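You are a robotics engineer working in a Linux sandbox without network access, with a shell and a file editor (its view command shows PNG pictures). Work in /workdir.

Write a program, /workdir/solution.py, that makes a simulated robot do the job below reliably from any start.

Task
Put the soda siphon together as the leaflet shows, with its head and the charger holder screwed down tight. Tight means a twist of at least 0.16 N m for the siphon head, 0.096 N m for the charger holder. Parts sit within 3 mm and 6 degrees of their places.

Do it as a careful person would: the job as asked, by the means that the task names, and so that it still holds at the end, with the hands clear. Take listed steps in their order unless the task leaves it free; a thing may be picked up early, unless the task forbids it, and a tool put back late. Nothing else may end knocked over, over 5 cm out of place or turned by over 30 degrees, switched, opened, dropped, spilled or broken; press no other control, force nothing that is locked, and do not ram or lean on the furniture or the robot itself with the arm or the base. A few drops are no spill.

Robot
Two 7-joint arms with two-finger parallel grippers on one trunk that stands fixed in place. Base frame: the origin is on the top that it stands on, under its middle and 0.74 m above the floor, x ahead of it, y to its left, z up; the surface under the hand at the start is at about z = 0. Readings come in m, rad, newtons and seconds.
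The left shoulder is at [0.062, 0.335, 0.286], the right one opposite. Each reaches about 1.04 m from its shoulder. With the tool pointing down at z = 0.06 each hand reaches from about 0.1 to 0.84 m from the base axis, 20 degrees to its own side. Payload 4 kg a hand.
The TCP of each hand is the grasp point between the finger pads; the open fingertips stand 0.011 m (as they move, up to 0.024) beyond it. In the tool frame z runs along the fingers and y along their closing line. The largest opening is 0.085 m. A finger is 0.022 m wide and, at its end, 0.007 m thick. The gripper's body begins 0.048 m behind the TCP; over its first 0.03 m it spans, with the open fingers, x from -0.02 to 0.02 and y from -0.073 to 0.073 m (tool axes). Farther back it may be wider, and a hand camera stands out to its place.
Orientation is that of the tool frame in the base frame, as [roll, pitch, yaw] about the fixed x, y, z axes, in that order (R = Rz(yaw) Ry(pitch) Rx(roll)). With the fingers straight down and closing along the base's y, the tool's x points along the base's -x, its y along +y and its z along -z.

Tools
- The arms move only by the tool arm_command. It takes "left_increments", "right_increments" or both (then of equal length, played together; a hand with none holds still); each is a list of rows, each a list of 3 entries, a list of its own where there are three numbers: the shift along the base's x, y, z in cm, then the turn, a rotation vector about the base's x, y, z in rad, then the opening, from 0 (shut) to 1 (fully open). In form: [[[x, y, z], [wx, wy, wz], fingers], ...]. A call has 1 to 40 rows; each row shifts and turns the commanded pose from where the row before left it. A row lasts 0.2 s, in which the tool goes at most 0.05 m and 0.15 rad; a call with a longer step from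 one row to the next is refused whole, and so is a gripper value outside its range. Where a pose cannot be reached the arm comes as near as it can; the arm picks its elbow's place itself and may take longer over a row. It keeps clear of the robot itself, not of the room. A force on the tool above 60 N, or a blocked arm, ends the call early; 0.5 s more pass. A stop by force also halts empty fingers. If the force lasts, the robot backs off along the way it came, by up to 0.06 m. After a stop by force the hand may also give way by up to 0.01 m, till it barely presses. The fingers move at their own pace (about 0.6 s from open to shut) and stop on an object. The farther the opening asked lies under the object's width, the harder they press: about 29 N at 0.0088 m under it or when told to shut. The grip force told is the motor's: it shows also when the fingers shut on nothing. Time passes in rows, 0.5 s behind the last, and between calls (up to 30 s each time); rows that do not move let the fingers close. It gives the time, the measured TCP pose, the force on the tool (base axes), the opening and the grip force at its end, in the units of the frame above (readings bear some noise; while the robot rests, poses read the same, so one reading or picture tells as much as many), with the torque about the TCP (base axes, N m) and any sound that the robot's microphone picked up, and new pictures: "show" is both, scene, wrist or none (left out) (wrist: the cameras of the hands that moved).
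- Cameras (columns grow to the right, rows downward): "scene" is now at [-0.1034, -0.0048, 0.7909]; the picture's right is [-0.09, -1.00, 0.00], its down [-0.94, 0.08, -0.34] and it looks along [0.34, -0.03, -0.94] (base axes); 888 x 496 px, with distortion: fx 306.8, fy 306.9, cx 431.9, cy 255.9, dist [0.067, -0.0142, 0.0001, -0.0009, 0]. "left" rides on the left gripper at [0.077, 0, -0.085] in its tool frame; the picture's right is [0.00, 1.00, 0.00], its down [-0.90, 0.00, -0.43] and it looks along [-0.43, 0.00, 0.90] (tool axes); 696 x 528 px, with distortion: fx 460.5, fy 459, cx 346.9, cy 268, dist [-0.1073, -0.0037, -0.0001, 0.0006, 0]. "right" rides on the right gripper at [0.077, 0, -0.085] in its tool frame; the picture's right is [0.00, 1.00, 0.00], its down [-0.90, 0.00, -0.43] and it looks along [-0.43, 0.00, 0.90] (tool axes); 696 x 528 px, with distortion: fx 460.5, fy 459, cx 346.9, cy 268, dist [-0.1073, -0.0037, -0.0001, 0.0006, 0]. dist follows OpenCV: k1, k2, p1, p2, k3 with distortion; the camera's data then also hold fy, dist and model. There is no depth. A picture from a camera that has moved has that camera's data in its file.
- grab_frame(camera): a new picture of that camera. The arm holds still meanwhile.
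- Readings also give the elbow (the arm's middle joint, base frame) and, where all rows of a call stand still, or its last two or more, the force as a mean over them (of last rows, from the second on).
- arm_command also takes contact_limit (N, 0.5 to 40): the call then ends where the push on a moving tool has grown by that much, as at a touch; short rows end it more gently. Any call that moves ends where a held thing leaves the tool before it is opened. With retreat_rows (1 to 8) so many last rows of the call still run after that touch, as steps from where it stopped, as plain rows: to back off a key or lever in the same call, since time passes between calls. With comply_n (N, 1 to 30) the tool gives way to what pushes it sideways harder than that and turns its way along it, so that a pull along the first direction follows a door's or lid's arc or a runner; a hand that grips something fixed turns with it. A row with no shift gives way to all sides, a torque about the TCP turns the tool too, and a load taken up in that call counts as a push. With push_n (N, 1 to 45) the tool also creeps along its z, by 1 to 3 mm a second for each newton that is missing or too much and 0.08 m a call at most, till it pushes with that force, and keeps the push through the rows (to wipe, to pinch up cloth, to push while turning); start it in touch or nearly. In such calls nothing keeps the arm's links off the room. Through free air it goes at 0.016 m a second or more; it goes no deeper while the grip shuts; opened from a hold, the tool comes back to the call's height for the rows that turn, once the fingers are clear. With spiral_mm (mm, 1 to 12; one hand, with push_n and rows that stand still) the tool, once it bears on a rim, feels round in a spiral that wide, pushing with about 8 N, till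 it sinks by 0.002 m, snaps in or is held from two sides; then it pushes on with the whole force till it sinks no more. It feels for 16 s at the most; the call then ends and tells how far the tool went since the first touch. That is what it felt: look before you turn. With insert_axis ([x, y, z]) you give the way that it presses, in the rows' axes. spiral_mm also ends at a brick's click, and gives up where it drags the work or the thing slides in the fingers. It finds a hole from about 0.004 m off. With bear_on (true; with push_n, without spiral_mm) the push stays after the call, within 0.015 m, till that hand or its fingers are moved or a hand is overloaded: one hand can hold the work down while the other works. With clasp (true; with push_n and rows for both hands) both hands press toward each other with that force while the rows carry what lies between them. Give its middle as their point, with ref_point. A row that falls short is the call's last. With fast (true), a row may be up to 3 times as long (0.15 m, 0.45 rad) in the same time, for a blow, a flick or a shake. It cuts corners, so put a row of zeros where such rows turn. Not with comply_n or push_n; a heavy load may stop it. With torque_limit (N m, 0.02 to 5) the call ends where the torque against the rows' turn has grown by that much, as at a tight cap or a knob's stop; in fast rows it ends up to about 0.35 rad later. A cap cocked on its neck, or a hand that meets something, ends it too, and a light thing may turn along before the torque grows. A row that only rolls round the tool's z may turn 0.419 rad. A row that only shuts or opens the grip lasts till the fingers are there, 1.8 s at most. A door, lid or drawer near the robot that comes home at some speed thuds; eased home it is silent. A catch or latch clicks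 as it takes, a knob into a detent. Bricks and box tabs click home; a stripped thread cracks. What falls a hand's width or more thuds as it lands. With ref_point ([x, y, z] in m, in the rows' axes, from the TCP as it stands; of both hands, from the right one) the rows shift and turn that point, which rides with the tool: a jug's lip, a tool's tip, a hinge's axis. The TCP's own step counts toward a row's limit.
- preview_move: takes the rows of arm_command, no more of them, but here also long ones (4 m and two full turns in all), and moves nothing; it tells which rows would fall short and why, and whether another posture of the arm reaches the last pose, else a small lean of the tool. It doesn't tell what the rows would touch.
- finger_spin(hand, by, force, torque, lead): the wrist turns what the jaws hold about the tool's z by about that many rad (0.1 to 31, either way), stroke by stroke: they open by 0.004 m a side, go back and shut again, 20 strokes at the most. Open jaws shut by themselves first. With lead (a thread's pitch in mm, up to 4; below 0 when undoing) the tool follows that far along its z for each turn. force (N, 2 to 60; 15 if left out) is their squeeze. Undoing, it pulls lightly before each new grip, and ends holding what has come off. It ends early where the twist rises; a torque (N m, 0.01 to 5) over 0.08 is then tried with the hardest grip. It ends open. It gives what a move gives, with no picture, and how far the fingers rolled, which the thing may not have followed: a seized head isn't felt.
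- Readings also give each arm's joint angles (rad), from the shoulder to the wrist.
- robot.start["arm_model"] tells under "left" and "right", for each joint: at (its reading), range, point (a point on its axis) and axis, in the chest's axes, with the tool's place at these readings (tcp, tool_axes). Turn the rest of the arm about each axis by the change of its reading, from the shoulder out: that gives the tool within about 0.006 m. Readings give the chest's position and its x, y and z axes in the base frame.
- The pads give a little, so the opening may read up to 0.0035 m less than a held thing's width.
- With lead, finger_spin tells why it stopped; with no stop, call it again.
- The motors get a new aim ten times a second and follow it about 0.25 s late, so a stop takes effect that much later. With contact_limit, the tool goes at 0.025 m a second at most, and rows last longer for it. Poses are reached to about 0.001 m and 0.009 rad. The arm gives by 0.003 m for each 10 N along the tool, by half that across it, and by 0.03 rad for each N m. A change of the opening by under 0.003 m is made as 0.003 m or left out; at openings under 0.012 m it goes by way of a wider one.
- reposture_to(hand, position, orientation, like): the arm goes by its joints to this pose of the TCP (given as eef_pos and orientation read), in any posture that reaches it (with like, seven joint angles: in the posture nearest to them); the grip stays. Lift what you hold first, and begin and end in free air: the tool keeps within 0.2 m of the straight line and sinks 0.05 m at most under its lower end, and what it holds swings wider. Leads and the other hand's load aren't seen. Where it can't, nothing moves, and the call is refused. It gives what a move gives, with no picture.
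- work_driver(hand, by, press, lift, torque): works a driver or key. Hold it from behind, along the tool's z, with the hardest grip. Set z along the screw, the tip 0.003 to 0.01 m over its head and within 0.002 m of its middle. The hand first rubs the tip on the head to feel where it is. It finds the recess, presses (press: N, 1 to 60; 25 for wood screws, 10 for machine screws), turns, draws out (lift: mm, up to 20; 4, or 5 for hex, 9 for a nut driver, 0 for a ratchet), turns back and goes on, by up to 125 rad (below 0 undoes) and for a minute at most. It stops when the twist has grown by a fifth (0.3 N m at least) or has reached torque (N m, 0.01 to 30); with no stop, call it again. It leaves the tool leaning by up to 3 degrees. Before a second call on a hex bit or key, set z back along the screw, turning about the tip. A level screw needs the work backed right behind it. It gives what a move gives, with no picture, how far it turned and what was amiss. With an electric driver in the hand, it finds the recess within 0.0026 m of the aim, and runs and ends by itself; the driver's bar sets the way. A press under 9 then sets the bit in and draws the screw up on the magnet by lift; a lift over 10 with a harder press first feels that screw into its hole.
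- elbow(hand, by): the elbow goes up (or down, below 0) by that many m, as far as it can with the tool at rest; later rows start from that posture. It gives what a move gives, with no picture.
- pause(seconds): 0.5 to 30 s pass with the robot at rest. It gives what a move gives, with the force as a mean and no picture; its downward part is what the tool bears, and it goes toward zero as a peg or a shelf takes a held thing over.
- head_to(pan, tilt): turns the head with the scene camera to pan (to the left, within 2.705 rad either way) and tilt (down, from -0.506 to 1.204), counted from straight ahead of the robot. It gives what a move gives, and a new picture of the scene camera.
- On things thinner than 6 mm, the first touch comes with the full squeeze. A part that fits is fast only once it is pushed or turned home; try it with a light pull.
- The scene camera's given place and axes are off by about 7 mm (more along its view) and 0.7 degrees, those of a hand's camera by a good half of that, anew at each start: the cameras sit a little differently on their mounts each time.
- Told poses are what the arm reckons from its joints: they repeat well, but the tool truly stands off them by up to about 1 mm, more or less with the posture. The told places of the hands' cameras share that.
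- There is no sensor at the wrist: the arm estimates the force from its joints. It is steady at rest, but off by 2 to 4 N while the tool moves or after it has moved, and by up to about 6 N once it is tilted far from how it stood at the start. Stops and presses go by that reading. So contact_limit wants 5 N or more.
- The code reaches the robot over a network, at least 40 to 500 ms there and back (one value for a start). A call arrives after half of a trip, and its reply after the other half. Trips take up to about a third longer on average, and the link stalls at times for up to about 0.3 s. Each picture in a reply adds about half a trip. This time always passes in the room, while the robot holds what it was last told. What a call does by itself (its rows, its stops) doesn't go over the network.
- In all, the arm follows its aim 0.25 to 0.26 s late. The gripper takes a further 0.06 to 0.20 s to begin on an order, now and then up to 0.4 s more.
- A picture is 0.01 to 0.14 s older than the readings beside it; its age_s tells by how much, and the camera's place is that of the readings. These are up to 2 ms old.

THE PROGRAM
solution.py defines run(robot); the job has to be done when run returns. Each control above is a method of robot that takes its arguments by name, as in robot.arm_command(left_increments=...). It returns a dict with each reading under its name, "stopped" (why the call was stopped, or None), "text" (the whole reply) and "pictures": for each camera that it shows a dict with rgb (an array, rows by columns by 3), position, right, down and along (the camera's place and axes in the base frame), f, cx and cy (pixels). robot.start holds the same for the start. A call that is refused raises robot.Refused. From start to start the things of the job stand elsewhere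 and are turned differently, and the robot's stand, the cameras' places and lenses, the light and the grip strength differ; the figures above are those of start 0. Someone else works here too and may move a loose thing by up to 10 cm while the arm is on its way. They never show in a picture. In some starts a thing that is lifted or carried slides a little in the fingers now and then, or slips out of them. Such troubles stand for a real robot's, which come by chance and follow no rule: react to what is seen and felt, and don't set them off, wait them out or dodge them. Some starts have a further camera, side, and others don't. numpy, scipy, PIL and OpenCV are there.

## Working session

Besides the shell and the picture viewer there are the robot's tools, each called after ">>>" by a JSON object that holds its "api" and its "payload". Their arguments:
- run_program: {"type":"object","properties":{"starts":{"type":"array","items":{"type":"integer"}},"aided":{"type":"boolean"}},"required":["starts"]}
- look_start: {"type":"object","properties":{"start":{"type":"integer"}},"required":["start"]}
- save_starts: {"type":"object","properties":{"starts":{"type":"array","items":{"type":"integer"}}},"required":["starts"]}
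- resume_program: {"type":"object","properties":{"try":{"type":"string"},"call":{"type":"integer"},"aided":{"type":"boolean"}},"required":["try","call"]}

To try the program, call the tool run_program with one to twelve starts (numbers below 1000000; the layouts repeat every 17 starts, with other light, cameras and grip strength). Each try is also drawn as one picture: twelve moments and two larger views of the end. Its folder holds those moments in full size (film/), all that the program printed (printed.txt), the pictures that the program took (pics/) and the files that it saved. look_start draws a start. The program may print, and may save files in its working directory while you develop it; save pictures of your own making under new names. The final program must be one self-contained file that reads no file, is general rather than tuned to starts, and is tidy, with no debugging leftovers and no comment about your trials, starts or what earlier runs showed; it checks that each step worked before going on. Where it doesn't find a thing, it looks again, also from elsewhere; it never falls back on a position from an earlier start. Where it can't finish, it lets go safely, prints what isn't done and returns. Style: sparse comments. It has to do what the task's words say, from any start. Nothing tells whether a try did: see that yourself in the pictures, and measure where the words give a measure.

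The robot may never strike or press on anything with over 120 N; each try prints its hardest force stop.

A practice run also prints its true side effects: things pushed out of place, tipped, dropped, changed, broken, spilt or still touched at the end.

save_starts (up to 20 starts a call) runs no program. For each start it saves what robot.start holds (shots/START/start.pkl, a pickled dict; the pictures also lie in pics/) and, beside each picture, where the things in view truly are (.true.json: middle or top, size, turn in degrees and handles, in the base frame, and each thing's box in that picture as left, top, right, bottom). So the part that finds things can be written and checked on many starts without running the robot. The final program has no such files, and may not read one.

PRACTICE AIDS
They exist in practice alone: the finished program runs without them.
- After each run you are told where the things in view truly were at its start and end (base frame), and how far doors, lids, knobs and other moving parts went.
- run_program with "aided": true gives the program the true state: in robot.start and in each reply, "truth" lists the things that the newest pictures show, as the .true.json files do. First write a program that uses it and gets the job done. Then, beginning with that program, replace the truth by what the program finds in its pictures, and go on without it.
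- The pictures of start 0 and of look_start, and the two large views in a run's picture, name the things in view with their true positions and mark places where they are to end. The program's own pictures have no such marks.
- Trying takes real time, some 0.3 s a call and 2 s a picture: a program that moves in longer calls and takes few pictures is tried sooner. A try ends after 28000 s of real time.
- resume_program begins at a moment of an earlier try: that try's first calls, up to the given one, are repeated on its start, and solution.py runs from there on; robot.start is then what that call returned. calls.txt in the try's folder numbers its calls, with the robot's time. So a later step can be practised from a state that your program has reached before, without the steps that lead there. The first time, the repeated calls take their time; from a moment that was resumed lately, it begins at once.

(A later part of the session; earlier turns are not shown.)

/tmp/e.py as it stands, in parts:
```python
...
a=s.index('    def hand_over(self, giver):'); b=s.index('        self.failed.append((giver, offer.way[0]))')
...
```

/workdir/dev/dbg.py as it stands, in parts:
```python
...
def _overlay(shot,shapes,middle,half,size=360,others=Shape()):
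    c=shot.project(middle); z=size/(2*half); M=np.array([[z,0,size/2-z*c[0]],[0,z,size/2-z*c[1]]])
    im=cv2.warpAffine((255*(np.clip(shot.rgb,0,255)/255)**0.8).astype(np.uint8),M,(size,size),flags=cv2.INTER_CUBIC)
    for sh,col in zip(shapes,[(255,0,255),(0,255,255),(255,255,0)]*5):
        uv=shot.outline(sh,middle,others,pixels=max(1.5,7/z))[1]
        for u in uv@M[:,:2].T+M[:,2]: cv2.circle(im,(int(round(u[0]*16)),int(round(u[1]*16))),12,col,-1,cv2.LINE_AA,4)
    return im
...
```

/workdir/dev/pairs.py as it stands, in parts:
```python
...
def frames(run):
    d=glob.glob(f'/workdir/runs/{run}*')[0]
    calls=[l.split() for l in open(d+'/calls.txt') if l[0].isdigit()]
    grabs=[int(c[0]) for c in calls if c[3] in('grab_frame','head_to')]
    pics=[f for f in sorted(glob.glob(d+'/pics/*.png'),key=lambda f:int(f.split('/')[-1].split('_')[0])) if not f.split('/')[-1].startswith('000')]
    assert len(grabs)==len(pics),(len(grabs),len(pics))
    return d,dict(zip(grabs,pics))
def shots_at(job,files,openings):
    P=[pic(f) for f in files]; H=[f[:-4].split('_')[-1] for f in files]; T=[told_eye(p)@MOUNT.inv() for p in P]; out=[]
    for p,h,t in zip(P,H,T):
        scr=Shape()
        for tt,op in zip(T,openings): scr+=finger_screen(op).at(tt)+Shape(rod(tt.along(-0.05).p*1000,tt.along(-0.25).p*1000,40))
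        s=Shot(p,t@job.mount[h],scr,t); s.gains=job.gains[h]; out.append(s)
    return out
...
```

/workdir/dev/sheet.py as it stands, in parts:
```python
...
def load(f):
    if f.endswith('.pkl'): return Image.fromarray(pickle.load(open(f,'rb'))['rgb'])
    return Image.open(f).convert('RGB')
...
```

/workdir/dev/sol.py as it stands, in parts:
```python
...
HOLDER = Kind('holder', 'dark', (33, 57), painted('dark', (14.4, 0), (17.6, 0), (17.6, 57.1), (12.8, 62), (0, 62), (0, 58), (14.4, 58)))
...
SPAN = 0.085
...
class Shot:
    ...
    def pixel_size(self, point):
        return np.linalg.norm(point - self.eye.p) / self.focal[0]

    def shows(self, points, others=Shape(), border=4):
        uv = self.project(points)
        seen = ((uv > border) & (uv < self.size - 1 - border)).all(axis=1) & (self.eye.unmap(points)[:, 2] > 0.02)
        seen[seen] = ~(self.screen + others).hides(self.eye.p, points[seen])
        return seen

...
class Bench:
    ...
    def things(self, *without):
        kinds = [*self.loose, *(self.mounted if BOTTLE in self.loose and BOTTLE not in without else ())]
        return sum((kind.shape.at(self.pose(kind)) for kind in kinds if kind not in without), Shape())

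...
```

```bash
cd /workdir; cat src/90*.py
```

```text
# ---------------------------------------------------------------- the job

# What each part goes onto, and heights of its lower end over the bottle's foot: where it first meets something,
# where it enters its fit, where it comes to rest, and where it is screwed down to; then its pitch and twist.
Place = namedtuple('Place', 'onto top rim rest tight pitch twist', defaults=(None, None, None))
PLACES = {
    COLLAR: Place(BOTTLE, 0.162, 0.162, 0.13),
    SLEEVE: Place(BOTTLE, 0.162, 0.162, 0.12),
    TUBE: Place(SLEEVE, 0.17, 0.17, 0.016),
    SEAL: Place(TUBE, 0.18, 0.18, 0.17),
    HEAD: Place(BOTTLE, 0.18, 0.162, 0.155, 0.146, 0.003, 0.16),
    CHARGER: Place(HEAD, 0.224, 0.224, 0.198),
    HOLDER: Place(HEAD, 0.263, 0.224, 0.217, 0.208, 0.002, 0.096),
}
SPIN_TWIST = 0.2
WORK_SPOT = np.array([0.31, 0.0])


class Misplaced(Setback):
    """A part is on the bottle, but not in its place."""


def upright(height, like):
    """A pose on the bottle's axis, turned about it like another."""
    return Pose(height * UP, np.eye(3)).spun_like(like)


class Job(Worker):
    def __init__(self, robot):
        super().__init__(robot)
        self.seated, self.done, self.tries = set(), set(), Counter()

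    def awkwardness(self, spots):
        """How badly a place suits two hands working on the bottle."""
        return 12 * np.maximum(np.linalg.norm((spots[..., :2] - WORK_SPOT) * [1, 0.7], axis=-1) - 0.03, 0)

    def ready_bottle(self):
        """Sees to it that the bottle stands squarely where both hands can work on it."""
        bench = self.bench
        self.find(BOTTLE)
        if BOTTLE in bench.loose:
            pose = bench.loose[BOTTLE]
            if self.awkwardness(pose.p) < 1.1 and pose.axis[2] > 0.999 and abs(bench.off_board(pose.p)) > BOTTLE.radius - 0.004:
                return
            self.pick(BOTTLE)
        self.put_down(self.hand_with(BOTTLE), self.awkwardness)

    def bring(self, kind, hand):
        """Carries a part over the bottle. Returns the plan, or None if it can't be fitted as it is held."""
        bench, body, place, (_, grasp, held) = self.bench, self.body, PLACES[kind], self.held[hand]
        self.tries[grasp] += 1
        lean = np.arctan2(-held.axis[0], -held.axis[2])
        if self.tries[grasp] % 4 == 0 or not (grasp.proper and grasp.placeable and -0.6 < lean < 1.2):
            return None
        bottle, room, plans = bench.loose[BOTTLE], bench.room(), []
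        for spin in np.arange(16) * np.pi / 8:
            way = [bottle @ Pose(z * UP, turn(spin * UP)) @ held.inv() for z in (place.top + 0.035, place.rim, place.rest)]
            way.append(way[-1].along(-0.05))
            if clearance(room, way, hand_balls(grasp.width + 0.006)).min() > -0.001 and way[0].axis[2] < 0.05:
                plans.append(Plan(self.penalty(hand, way[0]), hand, way))
        plan = body.choose(plans, room)
        if plan:
            self.swing_load(plan)
        return plan

    def watch(self, hand, point, way=()):
        """Brings the other hand's camera to see a point from the side. Returns the hands that have it in view."""
        bench, body, watcher = self.bench, self.body, OTHER[hand]
        room = bench.room() + body.taken(hand, body.joints(hand), way)
        own = unit(((body.pose(hand) @ MOUNT).p - point) * [1, 1, 0])
        side = NORTH if watcher == 'left' else -NORTH

        def dislike(back):
            return 2 * (back @ own) ** 2 + 3 * max(back @ own, 0) ** 2 + 1.5 * max(0.6 - back @ side, 0)
        for _ in range(3):
            plans = self.viewpoints(point, 0.24, (1.2, 1.0, 0.8), [watcher], room, bench.clutter(BOTTLE) + body.screen(hand), dislike)
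            plan = body.choose(plans, room, alone=False)
            if plan is None:
                break
            with suppress(Blocked):
                self.go(plan, alone=False)
                self.open_wide(watcher)
                return [hand, watcher]
        body.travel(watcher, body.parked(watcher), bench.room())
        return [hand]

    def measure(self, kind, hands):
        """Measures the held part and what it is to go onto. Returns the part's pose and the middle of the opening for it."""
        bench, hand, onto = self.bench, hands[0], PLACES[kind].onto
        shots = [self.holding_shot(hand), *map(self.shot, hands[1:])]
        if not bench.locate(shots, kind.shape.at(shots[0].tool @ self.held[hand].pose)):
            self.forget(BOTTLE, shots[-1])
        self.check_hold(hand, *shots)
        part, under, top = shots[0].tool @ self.held[hand].pose, bench.pose(onto), onto.height * UP
        if onto is not BOTTLE:
            found = bench.inspect(onto, shots, play=0.0005, tilt=0.005, cover=kind.shape.at(part))
            if found.support > 0.4 and np.linalg.norm((found.pose.map(top) - under.map(top))[:2]) < 0.002:
                under = found.pose
        return part, under.map(top)

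    def line_up(self, kind, hands, height, aside=np.zeros(3)):
        """Sets the held part squarely over its place, at a height. Returns how far off it was."""
        part, mouth = self.measure(kind, hands)
        bottle, held = self.bench.loose[BOTTLE], self.held[hands[0]].pose
        square = part if kind.ring and angle_between(part.axis, bottle.axis) < 0.05 else bottle
        goal = Pose(mouth + aside + (height - bottle.unmap(mouth)[2]) * bottle.axis, square.R).spun_like(part)
        lag = ((self.body.aim[hands[0]] @ held).p - part.p) * [1, 1, 0]
        self.move(hands[0], goal.shifted(0.8 * np.clip(lag, -0.002, 0.002)) @ held.inv(), step=0.008)
        return np.linalg.norm(bottle.R.T[:2] @ (goal.p - part.p))

    def lower(self, kind, hands, height):
        """Lowers the lined-up part into its place. Returns whether it got there."""
        body, hand, place, bottle = self.body, hands[0], PLACES[kind], self.bench.loose[BOTTLE]
        for goal in [place.rim - 0.006] * (place.rim - place.rest > 0.009) + [place.rest]:
            end = body.aim[hand].shifted((goal - height - 0.001 * (goal == place.rest)) * bottle.axis)
            if height - goal < 0.015 or not body.line(hand, end.shifted(0.006 * bottle.axis), step=0.004, contact_limit=6):
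                body.line(hand, end, step=0.0015, contact_limit=6)
            part, _ = self.measure(kind, hands)
            height = self.bench.loose[BOTTLE].unmap(part.p)[2]
            if height > goal + 0.0035 or angle_between(part.axis, bottle.axis) > 0.12:
                return False
        return True

    def draw_out(self, hand, height):
        """Lifts the held part straight up till its lower end is at a height over the bottle's foot."""
        body = self.body
        rise = height + BOARD_TOP - (body.pose(hand) @ self.held[hand].pose).p[2]
        if rise > 0:
            body.line(hand, body.aim[hand].shifted(rise * UP), step=0.008)

    def insert(self, kind, hand, way):
        """Guides the part into its place, watched from more than one side if need be. Returns the hands that see it."""
        place = PLACES[kind]
        self.line_up(kind, [hand], place.top + 0.02)
        for attempt in range(6):
            if attempt % 2 == 0:
                hands = self.watch(hand, self.bench.loose[BOTTLE].map(place.rim * UP), way)
            if attempt == 0 and place.top > place.rim:
                self.line_up(kind, hands, place.top + 0.005)
            aside = 0.0008 * heading(0.9 * attempt) * (attempt % 2 and attempt > 1)
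            for gap in (0.01, 0.006, 0.004, 0.003, 0.003):
                if self.line_up(kind, hands, place.rim + gap, aside) < 0.0006 and gap < 0.005:
                    break
            if self.lower(kind, hands, place.rim + gap):
                return hands
            self.draw_out(hand, place.rim + 0.012)
            self.failed.append((hands[-1], self.body.pose(hands[-1])))
        self.failed.append((hand, way[0]))
        raise Setback(f'the {kind.name} does not go in')

    def seat(self, kind, hand):
        grasp = self.held[hand].grasp
        if kind is TUBE and grasp.placeable and not grasp.proper:
            self.tries[grasp] += 1
            hand = self.hand_over(hand) if self.tries[grasp] < 4 else hand
        plan = self.bring(kind, hand)
        if plan is None:
            self.put_down(hand)
            raise Setback(f'the {kind.name} needs another grip')
        try:
            hands = self.insert(kind, hand, plan.way)
        except Setback:
            if self.gripping(hand):
                self.draw_out(hand, PLACES[kind].top + 0.03)
            raise
        self.leave_on_bottle(hand)
        if not self.verify(kind, [self.shot(camera) for camera in hands]):
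            self.look_over(kind)

    def leave_on_bottle(self, hand):
        kind = self.held[hand].kind
        pose = self.bench.loose[BOTTLE].inv() @ self.let_go(hand)
        self.bench.mounted[kind] = upright(PLACES[kind].rest, pose)

    def verify(self, kind, shots):
        """Returns whether a part that was let go over the bottle is seen there. One that is stuck higher up is a setback."""
        bench, place = self.bench, PLACES[kind]
        pose = bench.mounted.pop(kind)
        located = bench.locate(shots, kind.shape.at(bench.loose[BOTTLE] @ pose))
        bench.mounted[kind] = pose
        if not located:
            self.forget(BOTTLE, shots[-1])
        lowest = place.tight or place.rest
        found = bench.inspect(kind, shots, [upright(z, pose) for z in np.arange(lowest - 0.002, place.rest + 0.004, 0.002)], tilt=0.03)
        presence = bench.presence(kind, found, shots)
        if presence < 0.7:
            tilts = [np.eye(3)] + [turn(0.2 * heading(a)) for a in np.arange(4) * np.pi / 2 if kind is not TUBE]
            starts = [upright(z, pose) @ Pose(np.zeros(3), tilt @ turn(spin * UP)) for z in np.arange(lowest, place.top + 0.008, 0.004)
                      for tilt in tilts for spin in (np.arange(12) * np.pi / 6 if kind is HEAD else (0,))]
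            astray = bench.inspect(kind, shots, starts, play=0.005, tilt=0.2)
            if bench.presence(kind, astray, shots) > max(presence + 0.05, 0.45):
                found = astray
            elif presence < 0.35:
                return False
        bench.mounted[kind] = pose = bench.loose[BOTTLE].inv() @ found.pose
        top = pose.map(kind.height * UP)
        if not lowest - 0.004 < top[2] - kind.height < place.rest + 0.0025 or pose.axis[2] < np.cos(0.09) or np.hypot(*top[:2]) > 0.004:
            raise Misplaced(f'the {kind.name} is not in its place')
        bench.mounted[kind] = upright(np.clip(pose.p[2], lowest, place.rest), pose)
        self.seated.add(kind)
        return True

    def plan_screwing(self, kind):
        """Plans for one hand to steady the bottle and for the other to take the part from above."""
        bench, body, pairs = self.bench, self.body, []
        holds = body_grasps((80, 85, 90, -85), (0.07, 0.09, 0.1, 0.108))
        gaps = clearance(SWEEP, [grasp.tool for grasp in holds], hand_balls(0.06)).min(axis=1)
        holds = self.grasp_plans(BOTTLE, [grasp for grasp, gap in zip(holds, gaps) if gap > 0.01], HANDS)
        for hand in HANDS:
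            turning = body.choose(self.grasp_plans(kind, top_grasps(kind), [hand]), bench.room())
            if turning:
                on = turning.way[-1]
                rolls = [on.rolled(-angle) for angle in np.arange(1, 6) * np.pi / 3]
                taken = body.taken(hand, turning.posture, [*turning.way, *rolls])
                plans = [plan for plan in holds if plan.hand != hand and clearance(taken, plan.way[1:], hand_balls(SPAN)).min() > 0.015]
                steadying = body.choose(plans, bench.room() + taken)
                if steadying:
                    pairs.append((steadying, turning))
        if not pairs:
            raise Setback(f'no way to hold the bottle and turn the {kind.name}')
        return min(pairs, key=lambda pair: pair[0].cost + pair[1].cost)

    def height_on_thread(self, kind, hand):
        """Looks at the part between the open fingers, notes how it sits now and where the bottle has crept. Returns its height."""
        bench, place = self.bench, PLACES[kind]
        spins = np.arange(24) * np.pi / 12 if kind is HEAD else (0,)
        starts = [Pose(z * UP, turn(spin * UP)) for z in np.arange(place.tight, place.rest + 0.001, 0.003) for spin in spins]
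        found = bench.inspect(kind, [self.shot(hand)], starts, tilt=0.01)
        if found.support < 0.3:
            self.seated.discard(kind)
            raise Setback(f'the {kind.name} is not between the fingers')
        pose = bench.loose[BOTTLE].inv() @ found.pose
        bench.loose[BOTTLE] @= ORIGIN.shifted(pose.map(kind.height * UP) * [1, 1, 0])
        bench.mounted[kind] = upright(pose.p[2], pose)
        return pose.p[2]

    def spin(self, kind, hand, turns):
        body, place = self.body, PLACES[kind]
        reply = body.call('finger_spin', hand=hand, by=2 * np.pi * turns, force=25, torque=SPIN_TWIST * (1 if turns > 0 else 3),
                          lead=1000 * place.pitch * np.sign(turns))
        body.aim[hand], body.asked[hand] = body.pose(hand), body.opening(hand)
        return reply['stopped']

    def run_down(self, kind, hand):
        """Turns the part till the twist stops it twice running. One that stays high on its thread is undone again."""
        body, place, stops = self.body, PLACES[kind], 0
        height = self.height_on_thread(kind, hand)
        depth = height - body.pose(hand).p[2]
        for _ in range(12):
            stops = stops + 1 if self.spin(kind, hand, 1) else 0
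            height = self.height_on_thread(kind, hand)
            if stops == 2 or height - body.pose(hand).p[2] > depth + 0.005:
                break
        if height > place.tight + 0.0045:
            self.seated.discard(kind)
            self.spin(kind, hand, -0.5 - max(place.rest - height, 0) / place.pitch)
            raise Setback(f'the {kind.name} does not go down its thread')
        if stops < 2:
            raise Setback(f'the {kind.name} does not get tight')

    def plan_leverage(self, hand):
        """Plans a grip on the head's body, between spout and lever, which can twist twice as hard as one on its stub."""
        self.bench.find_spout(self.shot(hand))
        plans = []
        for plan in self.grasp_plans(HEAD, [Grasp(HEAD, side, 0, 0, 0.022, (0.024, 0.045)) for side in (0, np.pi)], [hand]):
            overhead, outside, on = plan.way
            plans.append(plan._replace(way=[overhead, outside, on.rolled(0.66), on]))
        return self.body.choose(plans, self.bench.room(), alone=False)

    def tighten(self, kind, hand):
        """Turns the part slowly, in the hardest grip, till double the twist asked for has stopped it twice."""
        body, wide = self.body, self.body.asked[hand]
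        for angle in (0.46, 0.2):
            body.grip(hand, 0)
            stopped = body.line(hand, body.aim[hand].rolled(angle), arc=0.012, torque_limit=2 * PLACES[kind].twist)
            body.grip(hand, wide)
            if 'torque' not in (stopped or ''):
                raise Setback(f'the {kind.name} does not get tight')

    def work_on(self, plan, action):
        self.reach(plan.grasp.kind, plan, alone=False)
        try:
            action(plan.grasp.kind, plan.hand)
        finally:
            self.back_out(plan)

    def screw(self, kind):
        bench, place = self.bench, PLACES[kind]
        steadying, turning = self.plan_screwing(kind)
        self.reach(BOTTLE, steadying)
        self.squeeze(steadying)
        try:
            self.work_on(turning, self.run_down)
            if kind is HEAD and (levering := self.plan_leverage(turning.hand)):
                self.work_on(levering, self.tighten)
        finally:
            self.back_out(steadying)
        self.look_over(kind)
        if bench.mounted[kind].p[2] > place.tight + 0.002:
            raise Setback(f'the {kind.name} is not fully down')
        bench.mounted[kind] = upright(place.tight, bench.mounted[kind])

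    def look_over(self, kind):
        """Checks a part on the bottle from two sides."""
        self.seated.discard(kind)
        top = self.bench.loose[BOTTLE].map(PLACES[kind].rim * UP)
        shots = [self.shot(self.view(top, [hand], (1.0, 0.8, 0.6), 0.28)) for hand in HANDS]
        if not self.verify(kind, shots):
            self.forget(kind, shots[-1])

    def fit_part(self, kind):
        bench = self.bench
        for hand in [hand for hand, held in self.held.items() if held.kind not in (kind, BOTTLE)]:
            self.put_down(hand)
        self.ready_bottle()
        if kind in bench.mounted and kind not in self.seated:
            with suppress(Misplaced):
                self.look_over(kind)
        if kind not in self.seated:
            self.find(kind)
            self.seat(kind, self.hand_with(kind) or self.pick(kind))
        if PLACES[kind].twist:
            self.screw(kind)
        self.done.add(kind)

    def recover(self):
        """Opens a hand that has lost its part. A part lost over the bottle is looked for there first."""
        bench = self.bench
        for hand, (kind, _, held) in list(self.held.items()):
            if not self.gripping(hand):
                lost = (self.body.pose(hand) @ held).p
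                if BOTTLE in bench.loose and np.linalg.norm((lost - bench.loose[BOTTLE].p)[:2]) < 0.03:
                    self.leave_on_bottle(hand)
                else:
                    bench.lost[kind] = self.let_go(hand).p

    def persist(self, step, *arguments, patience=20):
        """Does a step, and after a setback does it again."""
        while True:
            try:
                return step(*arguments)
            except (Setback, self.body.robot.Refused) as trouble:
                patience -= 10 if isinstance(trouble, Lost) else 1
                self.recover()
                if patience <= 0:
                    raise

    def assemble(self):
        self.persist(self.survey, patience=3)
        for kind in self.missing():
            with suppress(Setback):
                self.find(kind)
        for kind in PLACES:
            self.persist(self.fit_part, kind)

    def withdraw(self):
        """Puts down what is still held and takes both hands away."""
        body, refusals = self.body, (Setback, self.body.robot.Refused)
        for hand in list(self.held):
            with suppress(*refusals):
                self.put_down(hand)
            if hand in self.held:
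                body.line(hand, body.aim[hand].shifted(-body.aim[hand].p[2] * UP), step=0.01, contact_limit=6)
                self.let_go(hand)
        for hand in HANDS * bool(self.bench):
            with suppress(*refusals):
                self.persist(self.park, hand, patience=3)


def run(robot):
    job = Job(robot)
    try:
        job.assemble()
    except Exception as trouble:
        print(f'Stopped: {trouble}.')
    job.withdraw()
    left = [kind.name for kind in PLACES if kind not in job.done]
    print(f'Not done: {", ".join(left)}.' if left else 'The siphon is put together, with head and charger holder tight.')
```

```bash
cd /workdir; cat dev/t28.py; echo ------; cat dev/t29.py; echo -----; cat dev/pairs.py; echo -----; cat dev/off.py; echo ----; cat dev/dbg.py; echo ----; cat dev/x2.py
```

```text
from pairs import *
exec(open('dbg.py').read().split('def _save')[0])
d,F=frames('032_start135'); job=load('032_start135','collar'); B=job.bench
B.loose.pop(SLEEVE); ims=[]
cs=sorted(F)
for c in (172,190,273,344,433,496):
    prev=cs[cs.index(c)-1]
    s0=shots_at(job,[F[prev]],[SPAN])[0]; s=shots_at(job,[F[c]],[SPAN])[0]
    B.loose.pop(SLEEVE,None); B.spot([SLEEVE],[s0],0.45)
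    if SLEEVE not in B.loose: print(c,'none'); continue
    p=B.loose[SLEEVE]; f=B.resolve(SLEEVE,[p],[s]); m=p.map(SLEEVE.body.middle)
    room=B.surrounds()
    print(c,prev,m,p.axis,'->',f.pose.map(SLEEVE.body.middle),f.pose.axis,f'sup {f.support:.2f} col {f.colour:.2f} seen {f.seen:.2f} clear {room.distance(f.pose.map(SLEEVE.hull)).min():.4f}','eye',s0.eye.p,s.eye.p)
    ims.append(np.vstack([_overlay(q,[SLEEVE.shape.at(pp)],m,0.07/q.pixel_size(m),300,B.clutter(SLEEVE)) for q,pp in ((s0,p),(s,f.pose))]))
cv2.imwrite('../pics/a.png',np.hstack(ims)[...,::-1])
------
from pairs import *
exec(open('dbg.py').read().split('def _save')[0])
seen={}
for f in sorted(glob.glob('/workdir/shots/*/pics/000_scene.true.json')+glob.glob('/workdir/shots/*/*scene*.true.json')):
    s=int(f.split('/')[3]); T=json.load(open(f)); T=T if isinstance(T,list) else T.get('things',T)
    for t in T:
        if 'board' in t['name']: seen.setdefault(s%17,(t['centre'][:2],t['yaw']))
print(sorted(seen.items()))
ims=[]
for run in ('032_start135','032_start138'):
    d,F=frames(run); job=load(run,'collar'); B=job.bench; print(B.board.p,B.board.R[1,0],[a.point[0] for a in job.body.arm.values()])
    S=[shots_at(job,[F[c]],[SPAN])[0] for c in sorted(F)[30:330:3] if 'scene' not in F[c]]
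    for name,c in (('post',np.zeros(3)),('L',job.body.arm['left'].point[0]*[1,1,0]),('R',job.body.arm['right'].point[0]*[1,1,0])):
        use=[s for s in S if s.shows(np.array([c+[0.06,0.06,0],c+[0.06,-0.06,0],c+[-0.03,0,0.06]])).all()][:14]
        out=[]
        for r in np.arange(40,54,1.0):
            sh=Shape(Lathe(painted('dark',(0,0),(r,0),(r,40),(0,40))))
            f=fit(sh,ORIGIN.shifted(c),np.zeros(3),use,lambda p:np.r_[p.p[2],p.axis[:2]]/1e-5,reaches=(4,3,2,1.2),play=0.0005)
            out.append((round(f.support,2),r,(1000*(f.pose.p-c)).round(1)[:2]))
        print(run,name,len(use),sorted(out,key=lambda o:-o[0])[:3])
        if use: ims.append(_overlay(use[len(use)//2],[job.body.frame if 0 else Shape(*[p for p in job.body.frame.pieces if isinstance(p[0],Lathe)])],c+0.04*UP,0.11/use[len(use)//2].pixel_size(c),330))
    # walls
    for name,mk,rng in (('back',lambda v:np.linspace([v,0.5,0],[v,-0.02,0],60),np.arange(0.35,0.43,0.001)),('left',lambda v:np.linspace([0.35,v,0],[-0.25,v,0],60),np.arange(0.57,0.66,0.001))):
        sc=[]
        for v in rng:
            P=B.board.map(mk(v)); tot=0
            for s in S:
                ok=s.shows(P,B.things()+B.frame)
                if ok.sum()>8:
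                    uv=s.project(P[ok]); n=unit(uv[-1]-uv[0])[::-1]*[1,-1]; tot+=ok.sum()*edge_match(s,uv[None],np.tile(n,(len(uv),1)))[0]
            sc.append(tot)
        sc=np.array(sc); print(run,name,[(round(rng[i],3),round(sc[i])) for i in np.argsort(-sc)[:5]],np.median(sc).round())
cv2.imwrite('../pics/a.png',np.hstack(ims)[...,::-1])
-----
from off import *
import re
def frames(run):
    d=glob.glob(f'/workdir/runs/{run}*')[0]
    calls=[l.split() for l in open(d+'/calls.txt') if l[0].isdigit()]
    grabs=[int(c[0]) for c in calls if c[3] in('grab_frame','head_to')]
    pics=[f for f in sorted(glob.glob(d+'/pics/*.png'),key=lambda f:int(f.split('/')[-1].split('_')[0])) if not f.split('/')[-1].startswith('000')]
    assert len(grabs)==len(pics),(len(grabs),len(pics))
    return d,dict(zip(grabs,pics))
def shots_at(job,files,openings):
    P=[pic(f) for f in files]; H=[f[:-4].split('_')[-1] for f in files]; T=[told_eye(p)@MOUNT.inv() for p in P]; out=[]
    for p,h,t in zip(P,H,T):
        scr=Shape()
        for tt,op in zip(T,openings): scr+=finger_screen(op).at(tt)+Shape(rod(tt.along(-0.05).p*1000,tt.along(-0.25).p*1000,40))
        s=Shot(p,t@job.mount[h],scr,t); s.gains=job.gains[h]; out.append(s)
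    return out
if __name__=='__main__':
    for s in range(100,112):
        d,F=frames(f'021_start{s}'); txt=open(d+'/printed.txt').read()
        print(s,[(m[0],m[1],[F[c].split('/')[-1] for c in sorted(F) if c<=int(m[1])][-2:]) for m in re.findall(r'DUMP (\w+) [\d.]+ calls (\d+)',txt)])
-----
import os; os.environ['OMP_NUM_THREADS']=os.environ['OPENBLAS_NUM_THREADS']='1'
import pickle,glob,time,json,sys
from sol import *
np.set_printoptions(precision=3,suppress=True,linewidth=170)
K={k.name:k for k in KINDS}
class Mock:
    class Refused(Exception): pass
    def __init__(self,start):
        self.start=start; self.r={k:v for k,v in self.start.items() if k not in('pictures','arm_model')}; self.r['stopped']=None
        self.arm={h:Arm(self.start,h) for h in HANDS}; self.n=0
    def set(self,h,q):
        p=self.arm[h].pose(q); self.r[h+'_joint angles']=list(q); self.r[h+'_eef_pos']=list(p.p); self.r[h+'_orientation']=list(Rotation.from_matrix(p.R).as_euler('xyz'))
    def reposture_to(self,hand,position,orientation,like):
        self.r['clock']+=1+np.abs(np.array(like)-self.r[hand+'_joint angles']).max()*1.5; self.n+=1
        self.set(hand,np.array(like)); return dict(self.r)
    def arm_command(self,**k):
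        for h in HANDS:
            for sh,w,g in k.get(h+'_increments',()):
                q=np.array(self.r[h+'_joint angles']); p=self.arm[h].pose(q)
                self.set(h,self.arm[h].settle(q[None],Pose(p.p+np.array(sh)/100,turn(w)@p.R))[0][0]); self.r[h+'_opening']=g*SPAN
        return dict(self.r)
def load(run,tag,blind=True):
    l,m,b,mo,g,aim,asked,st=pickle.load(open(glob.glob(f'/workdir/runs/{run}*/state_{tag}.pkl')[0],'rb'))
    job=Job(Mock(st)); job.bench=Bench(Pose(*b),job.body.frame)
    job.bench.loose={K[k]:Pose(*v) for k,v in l.items()}; job.bench.mounted={K[k]:Pose(*v) for k,v in m.items()}
    job.bench.lead={k:0.05 for k in KINDS}; job.mount={h:Pose(*v) for h,v in mo.items()}; job.gains=g; job.seated=set(job.bench.mounted); job.done=set(job.seated)
    for h in HANDS: job.body.robot.set(h,job.body.parked(h))
    job.body.reading.update(job.body.robot.r); job.body.aim={h:job.body.pose(h) for h in HANDS}
    if blind:
        job.look_at=lambda *a:None; job.shot=lambda *a:None; job.check_hold=lambda *a:True; job.gripping=lambda h:True
        job.squeeze=lambda plan:job.body.grip(plan.hand,plan.grasp.width)
    return job
def pic(path):
    d=json.load(open(path[:-4]+'.json')); d['rgb']=cv2.imread(path)[...,::-1].copy(); return d
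----

import pickle,time,sys
np.set_printoptions(precision=3,suppress=True,linewidth=170)
_N=[0]; _fit=fit; _LOG=[]
def _overlay(shot,shapes,middle,half,size=360,others=Shape()):
    c=shot.project(middle); z=size/(2*half); M=np.array([[z,0,size/2-z*c[0]],[0,z,size/2-z*c[1]]])
    im=cv2.warpAffine((255*(np.clip(shot.rgb,0,255)/255)**0.8).astype(np.uint8),M,(size,size),flags=cv2.INTER_CUBIC)
    for sh,col in zip(shapes,[(255,0,255),(0,255,255),(255,255,0)]*5):
        uv=shot.outline(sh,middle,others,pixels=max(1.5,7/z))[1]
        for u in uv@M[:,:2].T+M[:,2]: cv2.circle(im,(int(round(u[0]*16)),int(round(u[1]*16))),12,col,-1,cv2.LINE_AA,4)
    return im
def _save(tag,shot,shapes,middle,r):
    _N[0]+=1; im=_overlay(shot,shapes,middle,r/shot.pixel_size(middle)); cv2.putText(im,f'{_N[0]} {tag}',(4,14),0,0.45,(255,255,0),1,cv2.LINE_AA)
    cv2.imwrite(f'ov_{_N[0]:03d}.jpg',im[...,::-1])
def _wrap(cls,name,after=None,before=None):
    f=getattr(cls,name)
    def g(self,*a,**k):
        if before: before(self,*a,**k)
        r=f(self,*a,**k)
        if after: after(self,r,*a,**k)
        return r
    setattr(cls,name,g)
def _shot(self,r,camera): self._last=r; self.bench and setattr(self.bench,'_last',r)
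_wrap(Worker,'shot',_shot)
def _track(self,r,kind,shot,*a):
    p=self.loose[kind]; _save(f'track {kind.name} {r and round(r*1000,1)}',shot,[self.shape(kind).at(p)],p.map(kind.body.middle),kind.body.bound*1.4)
_wrap(Bench,'track',_track)
def _hold0(self,hand,*shots): self._before=self.held[hand].pose; _BEST[0]=0
def _hold(self,r,hand,shot,*more):
    k,g,h=self.held[hand]; p=shot.tool@h; self._moved=np.linalg.norm(h.p-self._before.p)*1000
    if not getattr(self,'_meas',0):
        print('   held',k.name,f'sup {_BEST[0]:.2f} moved {self._moved:.1f} lean',np.degrees(np.arctan2(-h.axis[0],-h.axis[2])).round(1),'w',self.body.opening(hand),self.body.reading[hand+'_finger_force'])
        _save(f'held {k.name}',shot,[k.shape.at(p)],p.map(k.body.middle*0.3),max(0.04,k.body.bound*1.2))
    self._hsup=_BEST[0]
_wrap(Worker,'check_hold',_hold,_hold0)
def _reach(self,kind,plan,*a,**k): g=plan.grasp; print('  reach',kind.name,plan.hand,'lean',np.degrees(g.lean).round(),'spare',g.spare,'cost',round(plan.cost,1),'t',self.body.reading['clock'])
_wrap(Worker,'reach',None,_reach)
_SUP=[0]; _BEST=[0]
def _locate(self,r,shots,*a): self._shots=shots; self._sup=_SUP[0]
def fit(*a,**k):
    r=_fit(*a,**k); _SUP[0]=r.support; _BEST[0]=max(_BEST[0],r.support); return r
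_wrap(Bench,'locate',_locate)
def _pres(self,r,kind,*a): print(f'    presence {kind.name} {r:.2f}')
_wrap(Bench,'presence',_pres)
def _m0(self,*a): self._meas=1
def _m1(self,r,kind,hands):
    self._meas=0; B=self.bench; part,mouth=r; b=B.loose[BOTTLE]
    d=b.R.T@(part.p-mouth)*1000
    print(f'    meas {kind.name} n{len(hands)} off {d[0]:.2f} {d[1]:.2f} z {b.unmap(part.p)[2]*1000:.1f} tilt {np.degrees(angle_between(part.axis,b.axis)):.2f} sup {B._sup:.2f} {self._hsup:.2f} moved {self._moved:.1f} bz {b.p[2]*1000:.1f} mouth {(b.unmap(mouth)*1000).round(1)} F',self.body.force(hands[0]),'t',self.body.reading['clock'])
    for s in B._shots: _save(f'meas {kind.name}',s,[kind.shape.at(part),B.shape(BOTTLE).at(b)],mouth+0.005*UP,0.05)
_wrap(Job,'measure',_m1,_m0)
def _insp(self,r,kind,shots,*a,**k):
    if k.get('cover'): return
    p=self.loose[BOTTLE].inv()@r.pose; print(f'    inspect {kind.name}',((p.map(kind.height*UP)-kind.height*UP)*1000).round(1),f'tilt {np.degrees(angle_between(p.axis,UP)):.1f} spin {np.degrees(np.arctan2(p.R[1,0],p.R[0,0])):.0f} sup {r.support:.2f}')
    for s in shots: _save(f'insp {kind.name}',s,[kind.shape.at(r.pose),self.things(kind)],r.pose.map(kind.height*UP*0.8),0.06)
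_wrap(Bench,'inspect',_insp)
def _watch(self,r,hand,point,*a):
    if len(r)>1:
        e=(self.body.pose(r[1])@MOUNT).p-point; o=(self.body.pose(hand)@MOUNT).p-point
        print('   watch',r[1],'slant',np.degrees(angle_between(e,UP)).round(),'across',np.degrees(angle_between(e*[1,1,0],o*[1,1,0])).round(),'t',self.body.reading['clock'])
    else: print('   watch NONE')
_wrap(Job,'watch',_watch)
def _line(self,r,hand,goal,*a,**k):
    if VERB[0]:
        p=self.pose(hand); print('      line',hand[0],'err',((p.p-goal.p)*1000).round(2),(rotvec(p.R@goal.R.T)*1000).round(1),r,'F',self.force(hand),'M',self.reading[hand+'_moment'],'w',self.opening(hand),self.reading[hand+'_finger_force'],'t',self.reading['clock'])
VERB=[0]
def _spin(self,r,kind,hand,turns,**k): print('   spin',turns,r,self.body.reading.get('fingers rolled'),self.body.reading.get('strokes'),'tcp',self.body.pose(hand).p,self.body.reading.get('sound'),'t',self.body.reading['clock'])
_wrap(Job,'spin',_spin)
_wrap(Body,'line',_line)
_CALLS=[0]
def _count(self,*a,**k): _CALLS[0]+=1
_wrap(Body,'call',_count); _wrap(Worker,'picture',_count)
def dump(job,tag):
    pickle.dump(({q.name:(p.p,p.R) for q,p in job.bench.loose.items()},{q.name:(p.p,p.R) for q,p in job.bench.mounted.items()},(job.bench.board.p,job.bench.board.R),{h:(m.p,m.R) for h,m in job.mount.items()},job.gains,{h:(job.body.aim[h].p,job.body.aim[h].R) for h in HANDS},job.body.asked,job.body.robot.start['arm_model'] and {k:v for k,v in job.body.robot.start.items() if k not in('pictures','truth')}),open(f'state_{tag}.pkl','wb')); print('DUMP',tag,job.body.reading['clock'],'calls',_CALLS[0])
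def restore(robot,run,tag):
    import glob
    K={k.name:k for k in KINDS}; l,m,b,mo,g,aim,asked,st=pickle.load(open(glob.glob(f'/workdir/runs/{run}*/state_{tag}.pkl')[0],'rb'))
    now={k:v for k,v in robot.start.items() if k!='arm_model'}; robot.start=st; job=Job(robot); job.body.reading.update(now); job.bench=Bench(Pose(*b),job.body.frame)
    job.bench.loose={K[k]:Pose(*v) for k,v in l.items()}; job.bench.mounted={K[k]:Pose(*v) for k,v in m.items()}
    job.mount={h:Pose(*v) for h,v in mo.items()}; job.gains=g; job.body.aim={h:Pose(*v) for h,v in aim.items()}; job.body.asked=asked
    job.seated=set(job.bench.mounted); job.done=set(job.seated); job.bench.lead={k:0.05 for k in KINDS}
    return job
----

import traceback
_JOB=[None]
_fp=Job.fit_part
def _fit_part(self,kind):
    _JOB[0]=self
    try: _fp(self,kind)
    except Exception as e:
        print('SETBACK',type(e).__name__,str(e)[:200],'t',self.body.reading['clock'],'calls',_CALLS[0],[f.name for f in traceback.extract_tb(e.__traceback__)][2:]); raise
    dump(self,kind.name)
Job.fit_part=_fit_part
def _spot(self,r,kinds,shots,*a,**k): print('   spot',[(q.name,(self.loose[q].map(q.body.middle)).round(3).tolist(),round(float(self.loose[q].axis[2]),2)) if q in self.loose else q.name+'?' for q in kinds])
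_wrap(Bench,'spot',_spot)
def _snd(self,r,name,**k):
    if r.get('sound') or r.get('stopped') and name!='finger_spin': print('      !',name,r.get('stopped'),'sound',r.get('sound'),'t',r['clock'])
_wrap(Body,'call',_snd)
_run=run
def run(robot):
    _run(robot)
    print(' '*1500)
```

```bash
cd /workdir; cut -c1-200 runs/032_start138/printed.txt | tail -70; ls runs/032_start138 | head -30; ls runs/032_start138/pics | wc -l
```

```text
   spot ['holder?']
   spot ['holder?']
   spot ['holder?']
   spot [('holder', [0.227, 0.352, 0.018], -0.03)]
  reach holder right lean 135.0 spare 0.02 cost 10.0 t 3371.4
   spot ['holder?']
SETBACK Setback the holder is not where it was t 3383.1 calls 1738 ['pick', 'take', 'g', 'reach', 'look_at', 'forget']
   spot ['holder?']
   spot ['holder?']
   spot ['holder?']
   spot ['holder?']
   spot ['holder?']
   spot ['holder?']
   spot ['holder?']
   spot ['holder?']
   spot ['holder?']
   spot ['holder?']
   spot ['holder?']
   spot ['holder?']
   spot ['holder?']
   spot ['holder?']
   spot ['holder?']
   spot ['holder?']
   spot ['holder?']
   spot ['holder?']
   spot ['holder?']
   spot ['holder?']
   spot ['holder?']
   spot ['holder?']
   spot ['holder?']
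   spot [('holder', [0.226, 0.352, 0.019], 0.03)]
  reach holder left lean 45.0 spare 0.02 cost 4.5 t 3529.3
   spot ['holder?']
SETBACK Setback the holder is not where it was t 3538.1 calls 1816 ['pick', 'take', 'g', 'reach', 'look_at', 'forget']
   spot ['holder?']
   spot ['holder?']
   spot ['holder?']
   spot ['holder?']
   spot ['holder?']
   spot ['holder?']
   spot ['holder?']
   spot ['holder?']
   spot ['holder?']
   spot ['holder?']
   spot ['holder?']
   spot ['holder?']
   spot ['holder?']
   spot ['holder?']
   spot ['holder?']
   spot ['holder?']
   spot ['holder?']
   spot ['holder?']
   spot ['holder?']
   spot ['holder?']
   spot ['holder?']
   spot ['holder?']
   spot ['holder?']
   spot [('holder', [0.226, 0.352, 0.018], -0.02)]
  reach holder left lean 110.0 spare 0.009 cost 10.0 t 3666.4
   spot ['holder?']
SETBACK Setback the holder is not where it was t 3674.4 calls 1894 ['pick', 'take', 'g', 'reach', 'look_at', 'forget']
   spot [('holder', [0.221, 0.352, 0.018], 0.01)]
  reach holder right lean 35.0 spare 0.02 cost 5.0 t 3688.2
SETBACK Setback no room at the holder t 3701.9 calls 1901 ['pick', 'take', 'g', 'reach']
  reach holder right lean 45.0 spare 0.02 cost 5.8 t 3701.9
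   spot ['holder?']
SETBACK Setback the holder is not where it was t 3704.5 calls 1904 ['pick', 'take', 'g', 'reach', 'look_at', 'forget']
Stopped: the holder is not where it was.
Not done: holder.
                                                                                                                                                                                                        
calls.txt
film
film.png
ov_001.jpg
ov_002.jpg
ov_003.jpg
ov_004.jpg
ov_005.jpg
ov_006.jpg
ov_007.jpg
ov_008.jpg
ov_009.jpg
ov_010.jpg
ov_011.jpg
ov_012.jpg
ov_013.jpg
ov_014.jpg
ov_015.jpg
ov_016.jpg
ov_017.jpg
ov_018.jpg
ov_019.jpg
ov_020.jpg
ov_021.jpg
ov_022.jpg
ov_023.jpg
ov_024.jpg
ov_025.jpg
ov_026.jpg
ov_027.jpg
1292
```

```bash
cd /workdir/dev; grep -n "SETBACK\|DUMP" ../runs/032_start138/printed.txt | cut -c1-170 | head -20; cat > t30.py <<'EOF'
from pairs import *
exec(open('dbg.py').read().split('def _save')[0])
d,F=frames('032_start138'); job=load('032_start138','charger'); B=job.bench
print(B.board.p,B.board.R[1,0])
m=np.array([0.732,-0.037,0.018]); cs=[c for c in sorted(F) if c>int(sys.argv[1]) and 'scene' not in F[c]]
ims=[];got=[]
for c in cs[:200]:
    s=shots_at(job,[F[c]],[SPAN])[0]
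    if s.shows(m[None],B.things(HOLDER),border=30)[0]:
        got.append(c)
        im=_overlay(s,[],m,0.09/s.pixel_size(m),300); cv2.putText(im,f'{c} {s.eye.p.round(2)}',(4,14),0,0.45,(255,255,0),1); ims.append(im)
print(got)
ims=ims[:15]; ims+= [0*ims[0]]*(15-len(ims))
cv2.imwrite('../pics/a.png',np.vstack([np.hstack(ims[i:i+5]) for i in (0,5,10)])[...,::-1])
EOF
python3 t30.py 400
```

```text
16:DUMP collar 149.2 calls 96
29:DUMP sleeve 206.9 calls 140
41:DUMP tube 260.0 calls 178
58:DUMP seal 319.2 calls 232
89:DUMP head 570.0 calls 321
101:DUMP charger 612.6 calls 358
106:SETBACK Setback the holder needs another grip t 651.2 calls 379 ['seat']
110:SETBACK Setback stopped (right hand): the held thing left the tool; the commanded pose is now the measured one t 686.4 calls 397 ['seat', 'bring', 'swing_load', 'go',
162:SETBACK Setback the holder is not where it was t 1059.1 calls 559 ['pick', 'take', 'g', 'reach', 'look_at', 'forget']
207:SETBACK Setback the holder is not where it was t 1305.3 calls 687 ['pick', 'take', 'g', 'reach', 'look_at', 'forget']
252:SETBACK Setback the holder is not where it was t 1570.4 calls 819 ['pick', 'take', 'g', 'reach', 'look_at', 'forget']
257:SETBACK Setback the holder is not where it was t 1600.5 calls 830 ['pick', 'take', 'g', 'reach', 'look_at', 'forget']
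302:SETBACK Setback the holder is not where it was t 1855.5 calls 963 ['pick', 'take', 'g', 'reach', 'look_at', 'forget']
347:SETBACK Setback the holder is not where it was t 2125.7 calls 1096 ['pick', 'take', 'g', 'reach', 'look_at', 'forget']
392:SETBACK Setback the holder is not where it was t 2394.6 calls 1230 ['pick', 'take', 'g', 'reach', 'look_at', 'forget']
437:SETBACK Setback the holder is not where it was t 2648.8 calls 1363 ['pick', 'take', 'g', 'reach', 'look_at', 'forget']
462:SETBACK Setback the holder is not where it was t 2787.4 calls 1424 ['pick', 'take', 'g', 'reach', 'look_at', 'forget']
489:SETBACK Setback the holder is not where it was t 2927.9 calls 1503 ['pick', 'take', 'g', 'reach', 'look_at', 'forget']
493:SETBACK Setback the holder is not where it was t 2946.4 calls 1510 ['pick', 'take', 'g', 'reach', 'look_at', 'forget']
520:SETBACK Setback the holder is not where it was t 3085.0 calls 1588 ['pick', 'take', 'g', 'reach', 'look_at', 'forget']
[ 0.357 -0.08  -0.   ] 0.00018173376625792205
[407, 466, 469, 472, 487, 529, 647, 775, 918, 994]
```

View /workdir/pics/a.png

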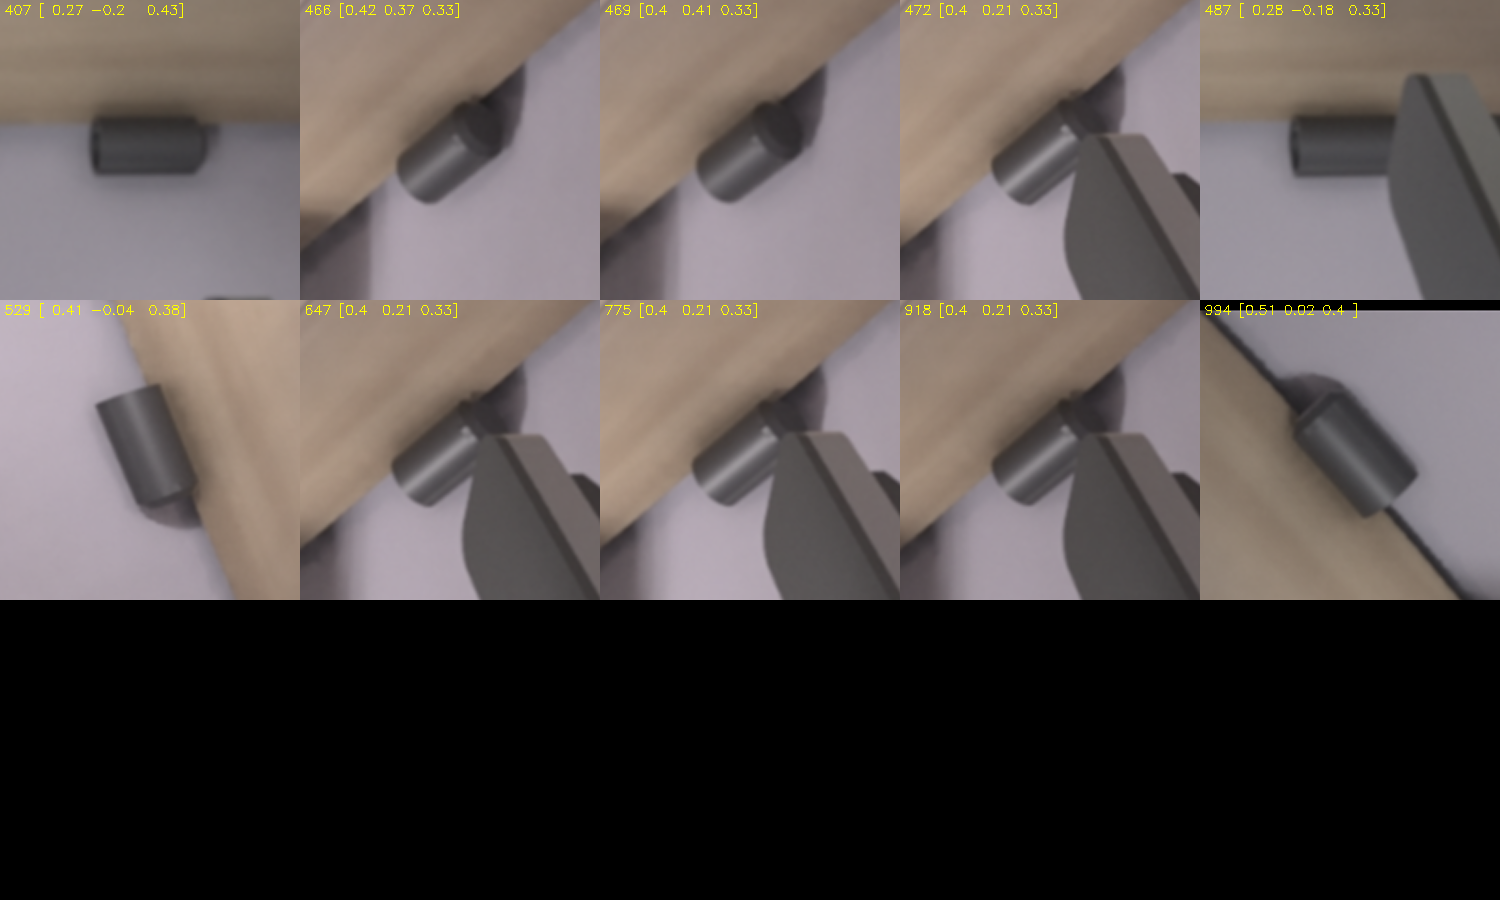

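```bash
cd /workdir; cat dev/ed.py; cat dev/t25.py; python3 - <<'EOF'
import glob,json
seen={}
for f in sorted(glob.glob('/workdir/shots/*/pics/000_scene.true.json')+glob.glob('/workdir/shots/*/*scene*.true.json')):
    s=int(f.split('/')[3]); T=json.load(open(f)); T=T if isinstance(T,list) else T.get('things',T)
    for t in T:
        if 'board' in t['name'] or 'leaf' in t['name']: seen.setdefault(s%17,{}).setdefault(t['name'],(t['centre'][:2],t['yaw']))
for k in sorted(seen): print(k,seen[k])
EOF
```

```text
def sub(path, a, b):
    path='/workdir/src/'+path if not path.startswith('/') else path
    s=open(path).read(); assert s.count(a)==1,(path,a,s.count(a)); open(path,'w').write(s.replace(a,b))
from t23 import *
import traceback
class Done(Exception): pass
def go(seed):
    job,k,hit,run=scene(seed); B=job.bench; log=[]; t0=time.process_time()
    job.doubt=lambda kind:None; job.holding_shot=lambda h:None
    take,put=job.take,job.put_down
    def t(kind,plan): g=plan.grasp; log.append(f"{kind.name[:4]}{'P' if type(g) is Pinch else 'G' if g.proper else 'M'}{round(np.degrees(g.lean))}{plan.hand[0]}"); return take(kind,plan)
    def p(h,*a): put(h,*a); log.append('put')
    def ins(*a): raise Done
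    job.take,job.put_down,job.insert=t,p,ins; ok=False
    for i in range(6):
        try:
            job.ready_bottle(); job.seat(k,job.hand_with(k) or job.pick(k))
        except Done: ok=True; break
        except Setback as e: log.append(str(e)) if 'another' not in str(e) else 0
        except Exception as e: log.append(traceback.format_exc())
    return seed,k.name,ok,' '.join(log),round(time.process_time()-t0)
if __name__=='__main__':
    R=pickle.load(open('mc.pkl','rb')); seeds=[r[0] for r in R if r[1] in sys.argv[1:] or len(sys.argv)==1]
    with Pool(2) as P: out=P.map(go,seeds,chunksize=2)
    for r in out:
        if not r[2] or len(r[3].split())>7: print(*[str(x)[:200] for x in r])
    print(Counter((r[1],r[2]) for r in out),Counter(len(r[3].split()) for r in out),max(r[4] for r in out)); pickle.dump(out,open('mc2.pkl','wb'))
0 {'green work board': ([0.307, 0.022], -90.0), 'siphon leaflet': ([0.577, -0.368], -90.0)}
1 {'green work board': ([0.307, -0.078], -90.0), 'siphon leaflet': ([0.585, -0.45], -89.0)}
2 {'siphon leaflet': ([0.633, -0.433], -92.0), 'green work board': ([0.357, -0.078], -90.0)}
3 {'green work board': ([0.307, 0.022], -90.0)}
4 {'green work board': ([0.357, -0.028], -90.0)}
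5 {'siphon leaflet': ([0.637, -0.51], -90.0), 'green work board': ([0.357, -0.128], -90.0)}
6 {'siphon leaflet': ([0.582, -0.39], -91.0), 'green work board': ([0.307, -0.078], -90.0)}
7 {'green work board': ([0.357, 0.022], -90.0), 'siphon leaflet': ([0.634, -0.255], -91.0)}
8 {'green work board': ([0.307, -0.028], -90.0)}
9 {'green work board': ([0.307, 0.122], -90.0), 'siphon leaflet': ([0.585, -0.234], -90.0)}
10 {'green work board': ([0.357, -0.028], -90.0), 'siphon leaflet': ([0.636, -0.42], -90.0)}
11 {'green work board': ([0.357, 0.072], -90.0), 'siphon leaflet': ([0.627, -0.318], -90.0)}
12 {'green work board': ([0.307, 0.022], -90.0)}
13 {'siphon leaflet': ([0.577, -0.441], -90.0), 'green work board': ([0.301, -0.057], -89.0)}
14 {'siphon leaflet': ([0.634, -0.504], -89.0), 'green work board': ([0.357, -0.128], -90.0)}
15 {'green work board': ([0.307, -0.078], -90.0), 'siphon leaflet': ([0.577, -0.468], -90.0)}
16 {'green work board': ([0.307, 0.022], -90.0)}
```

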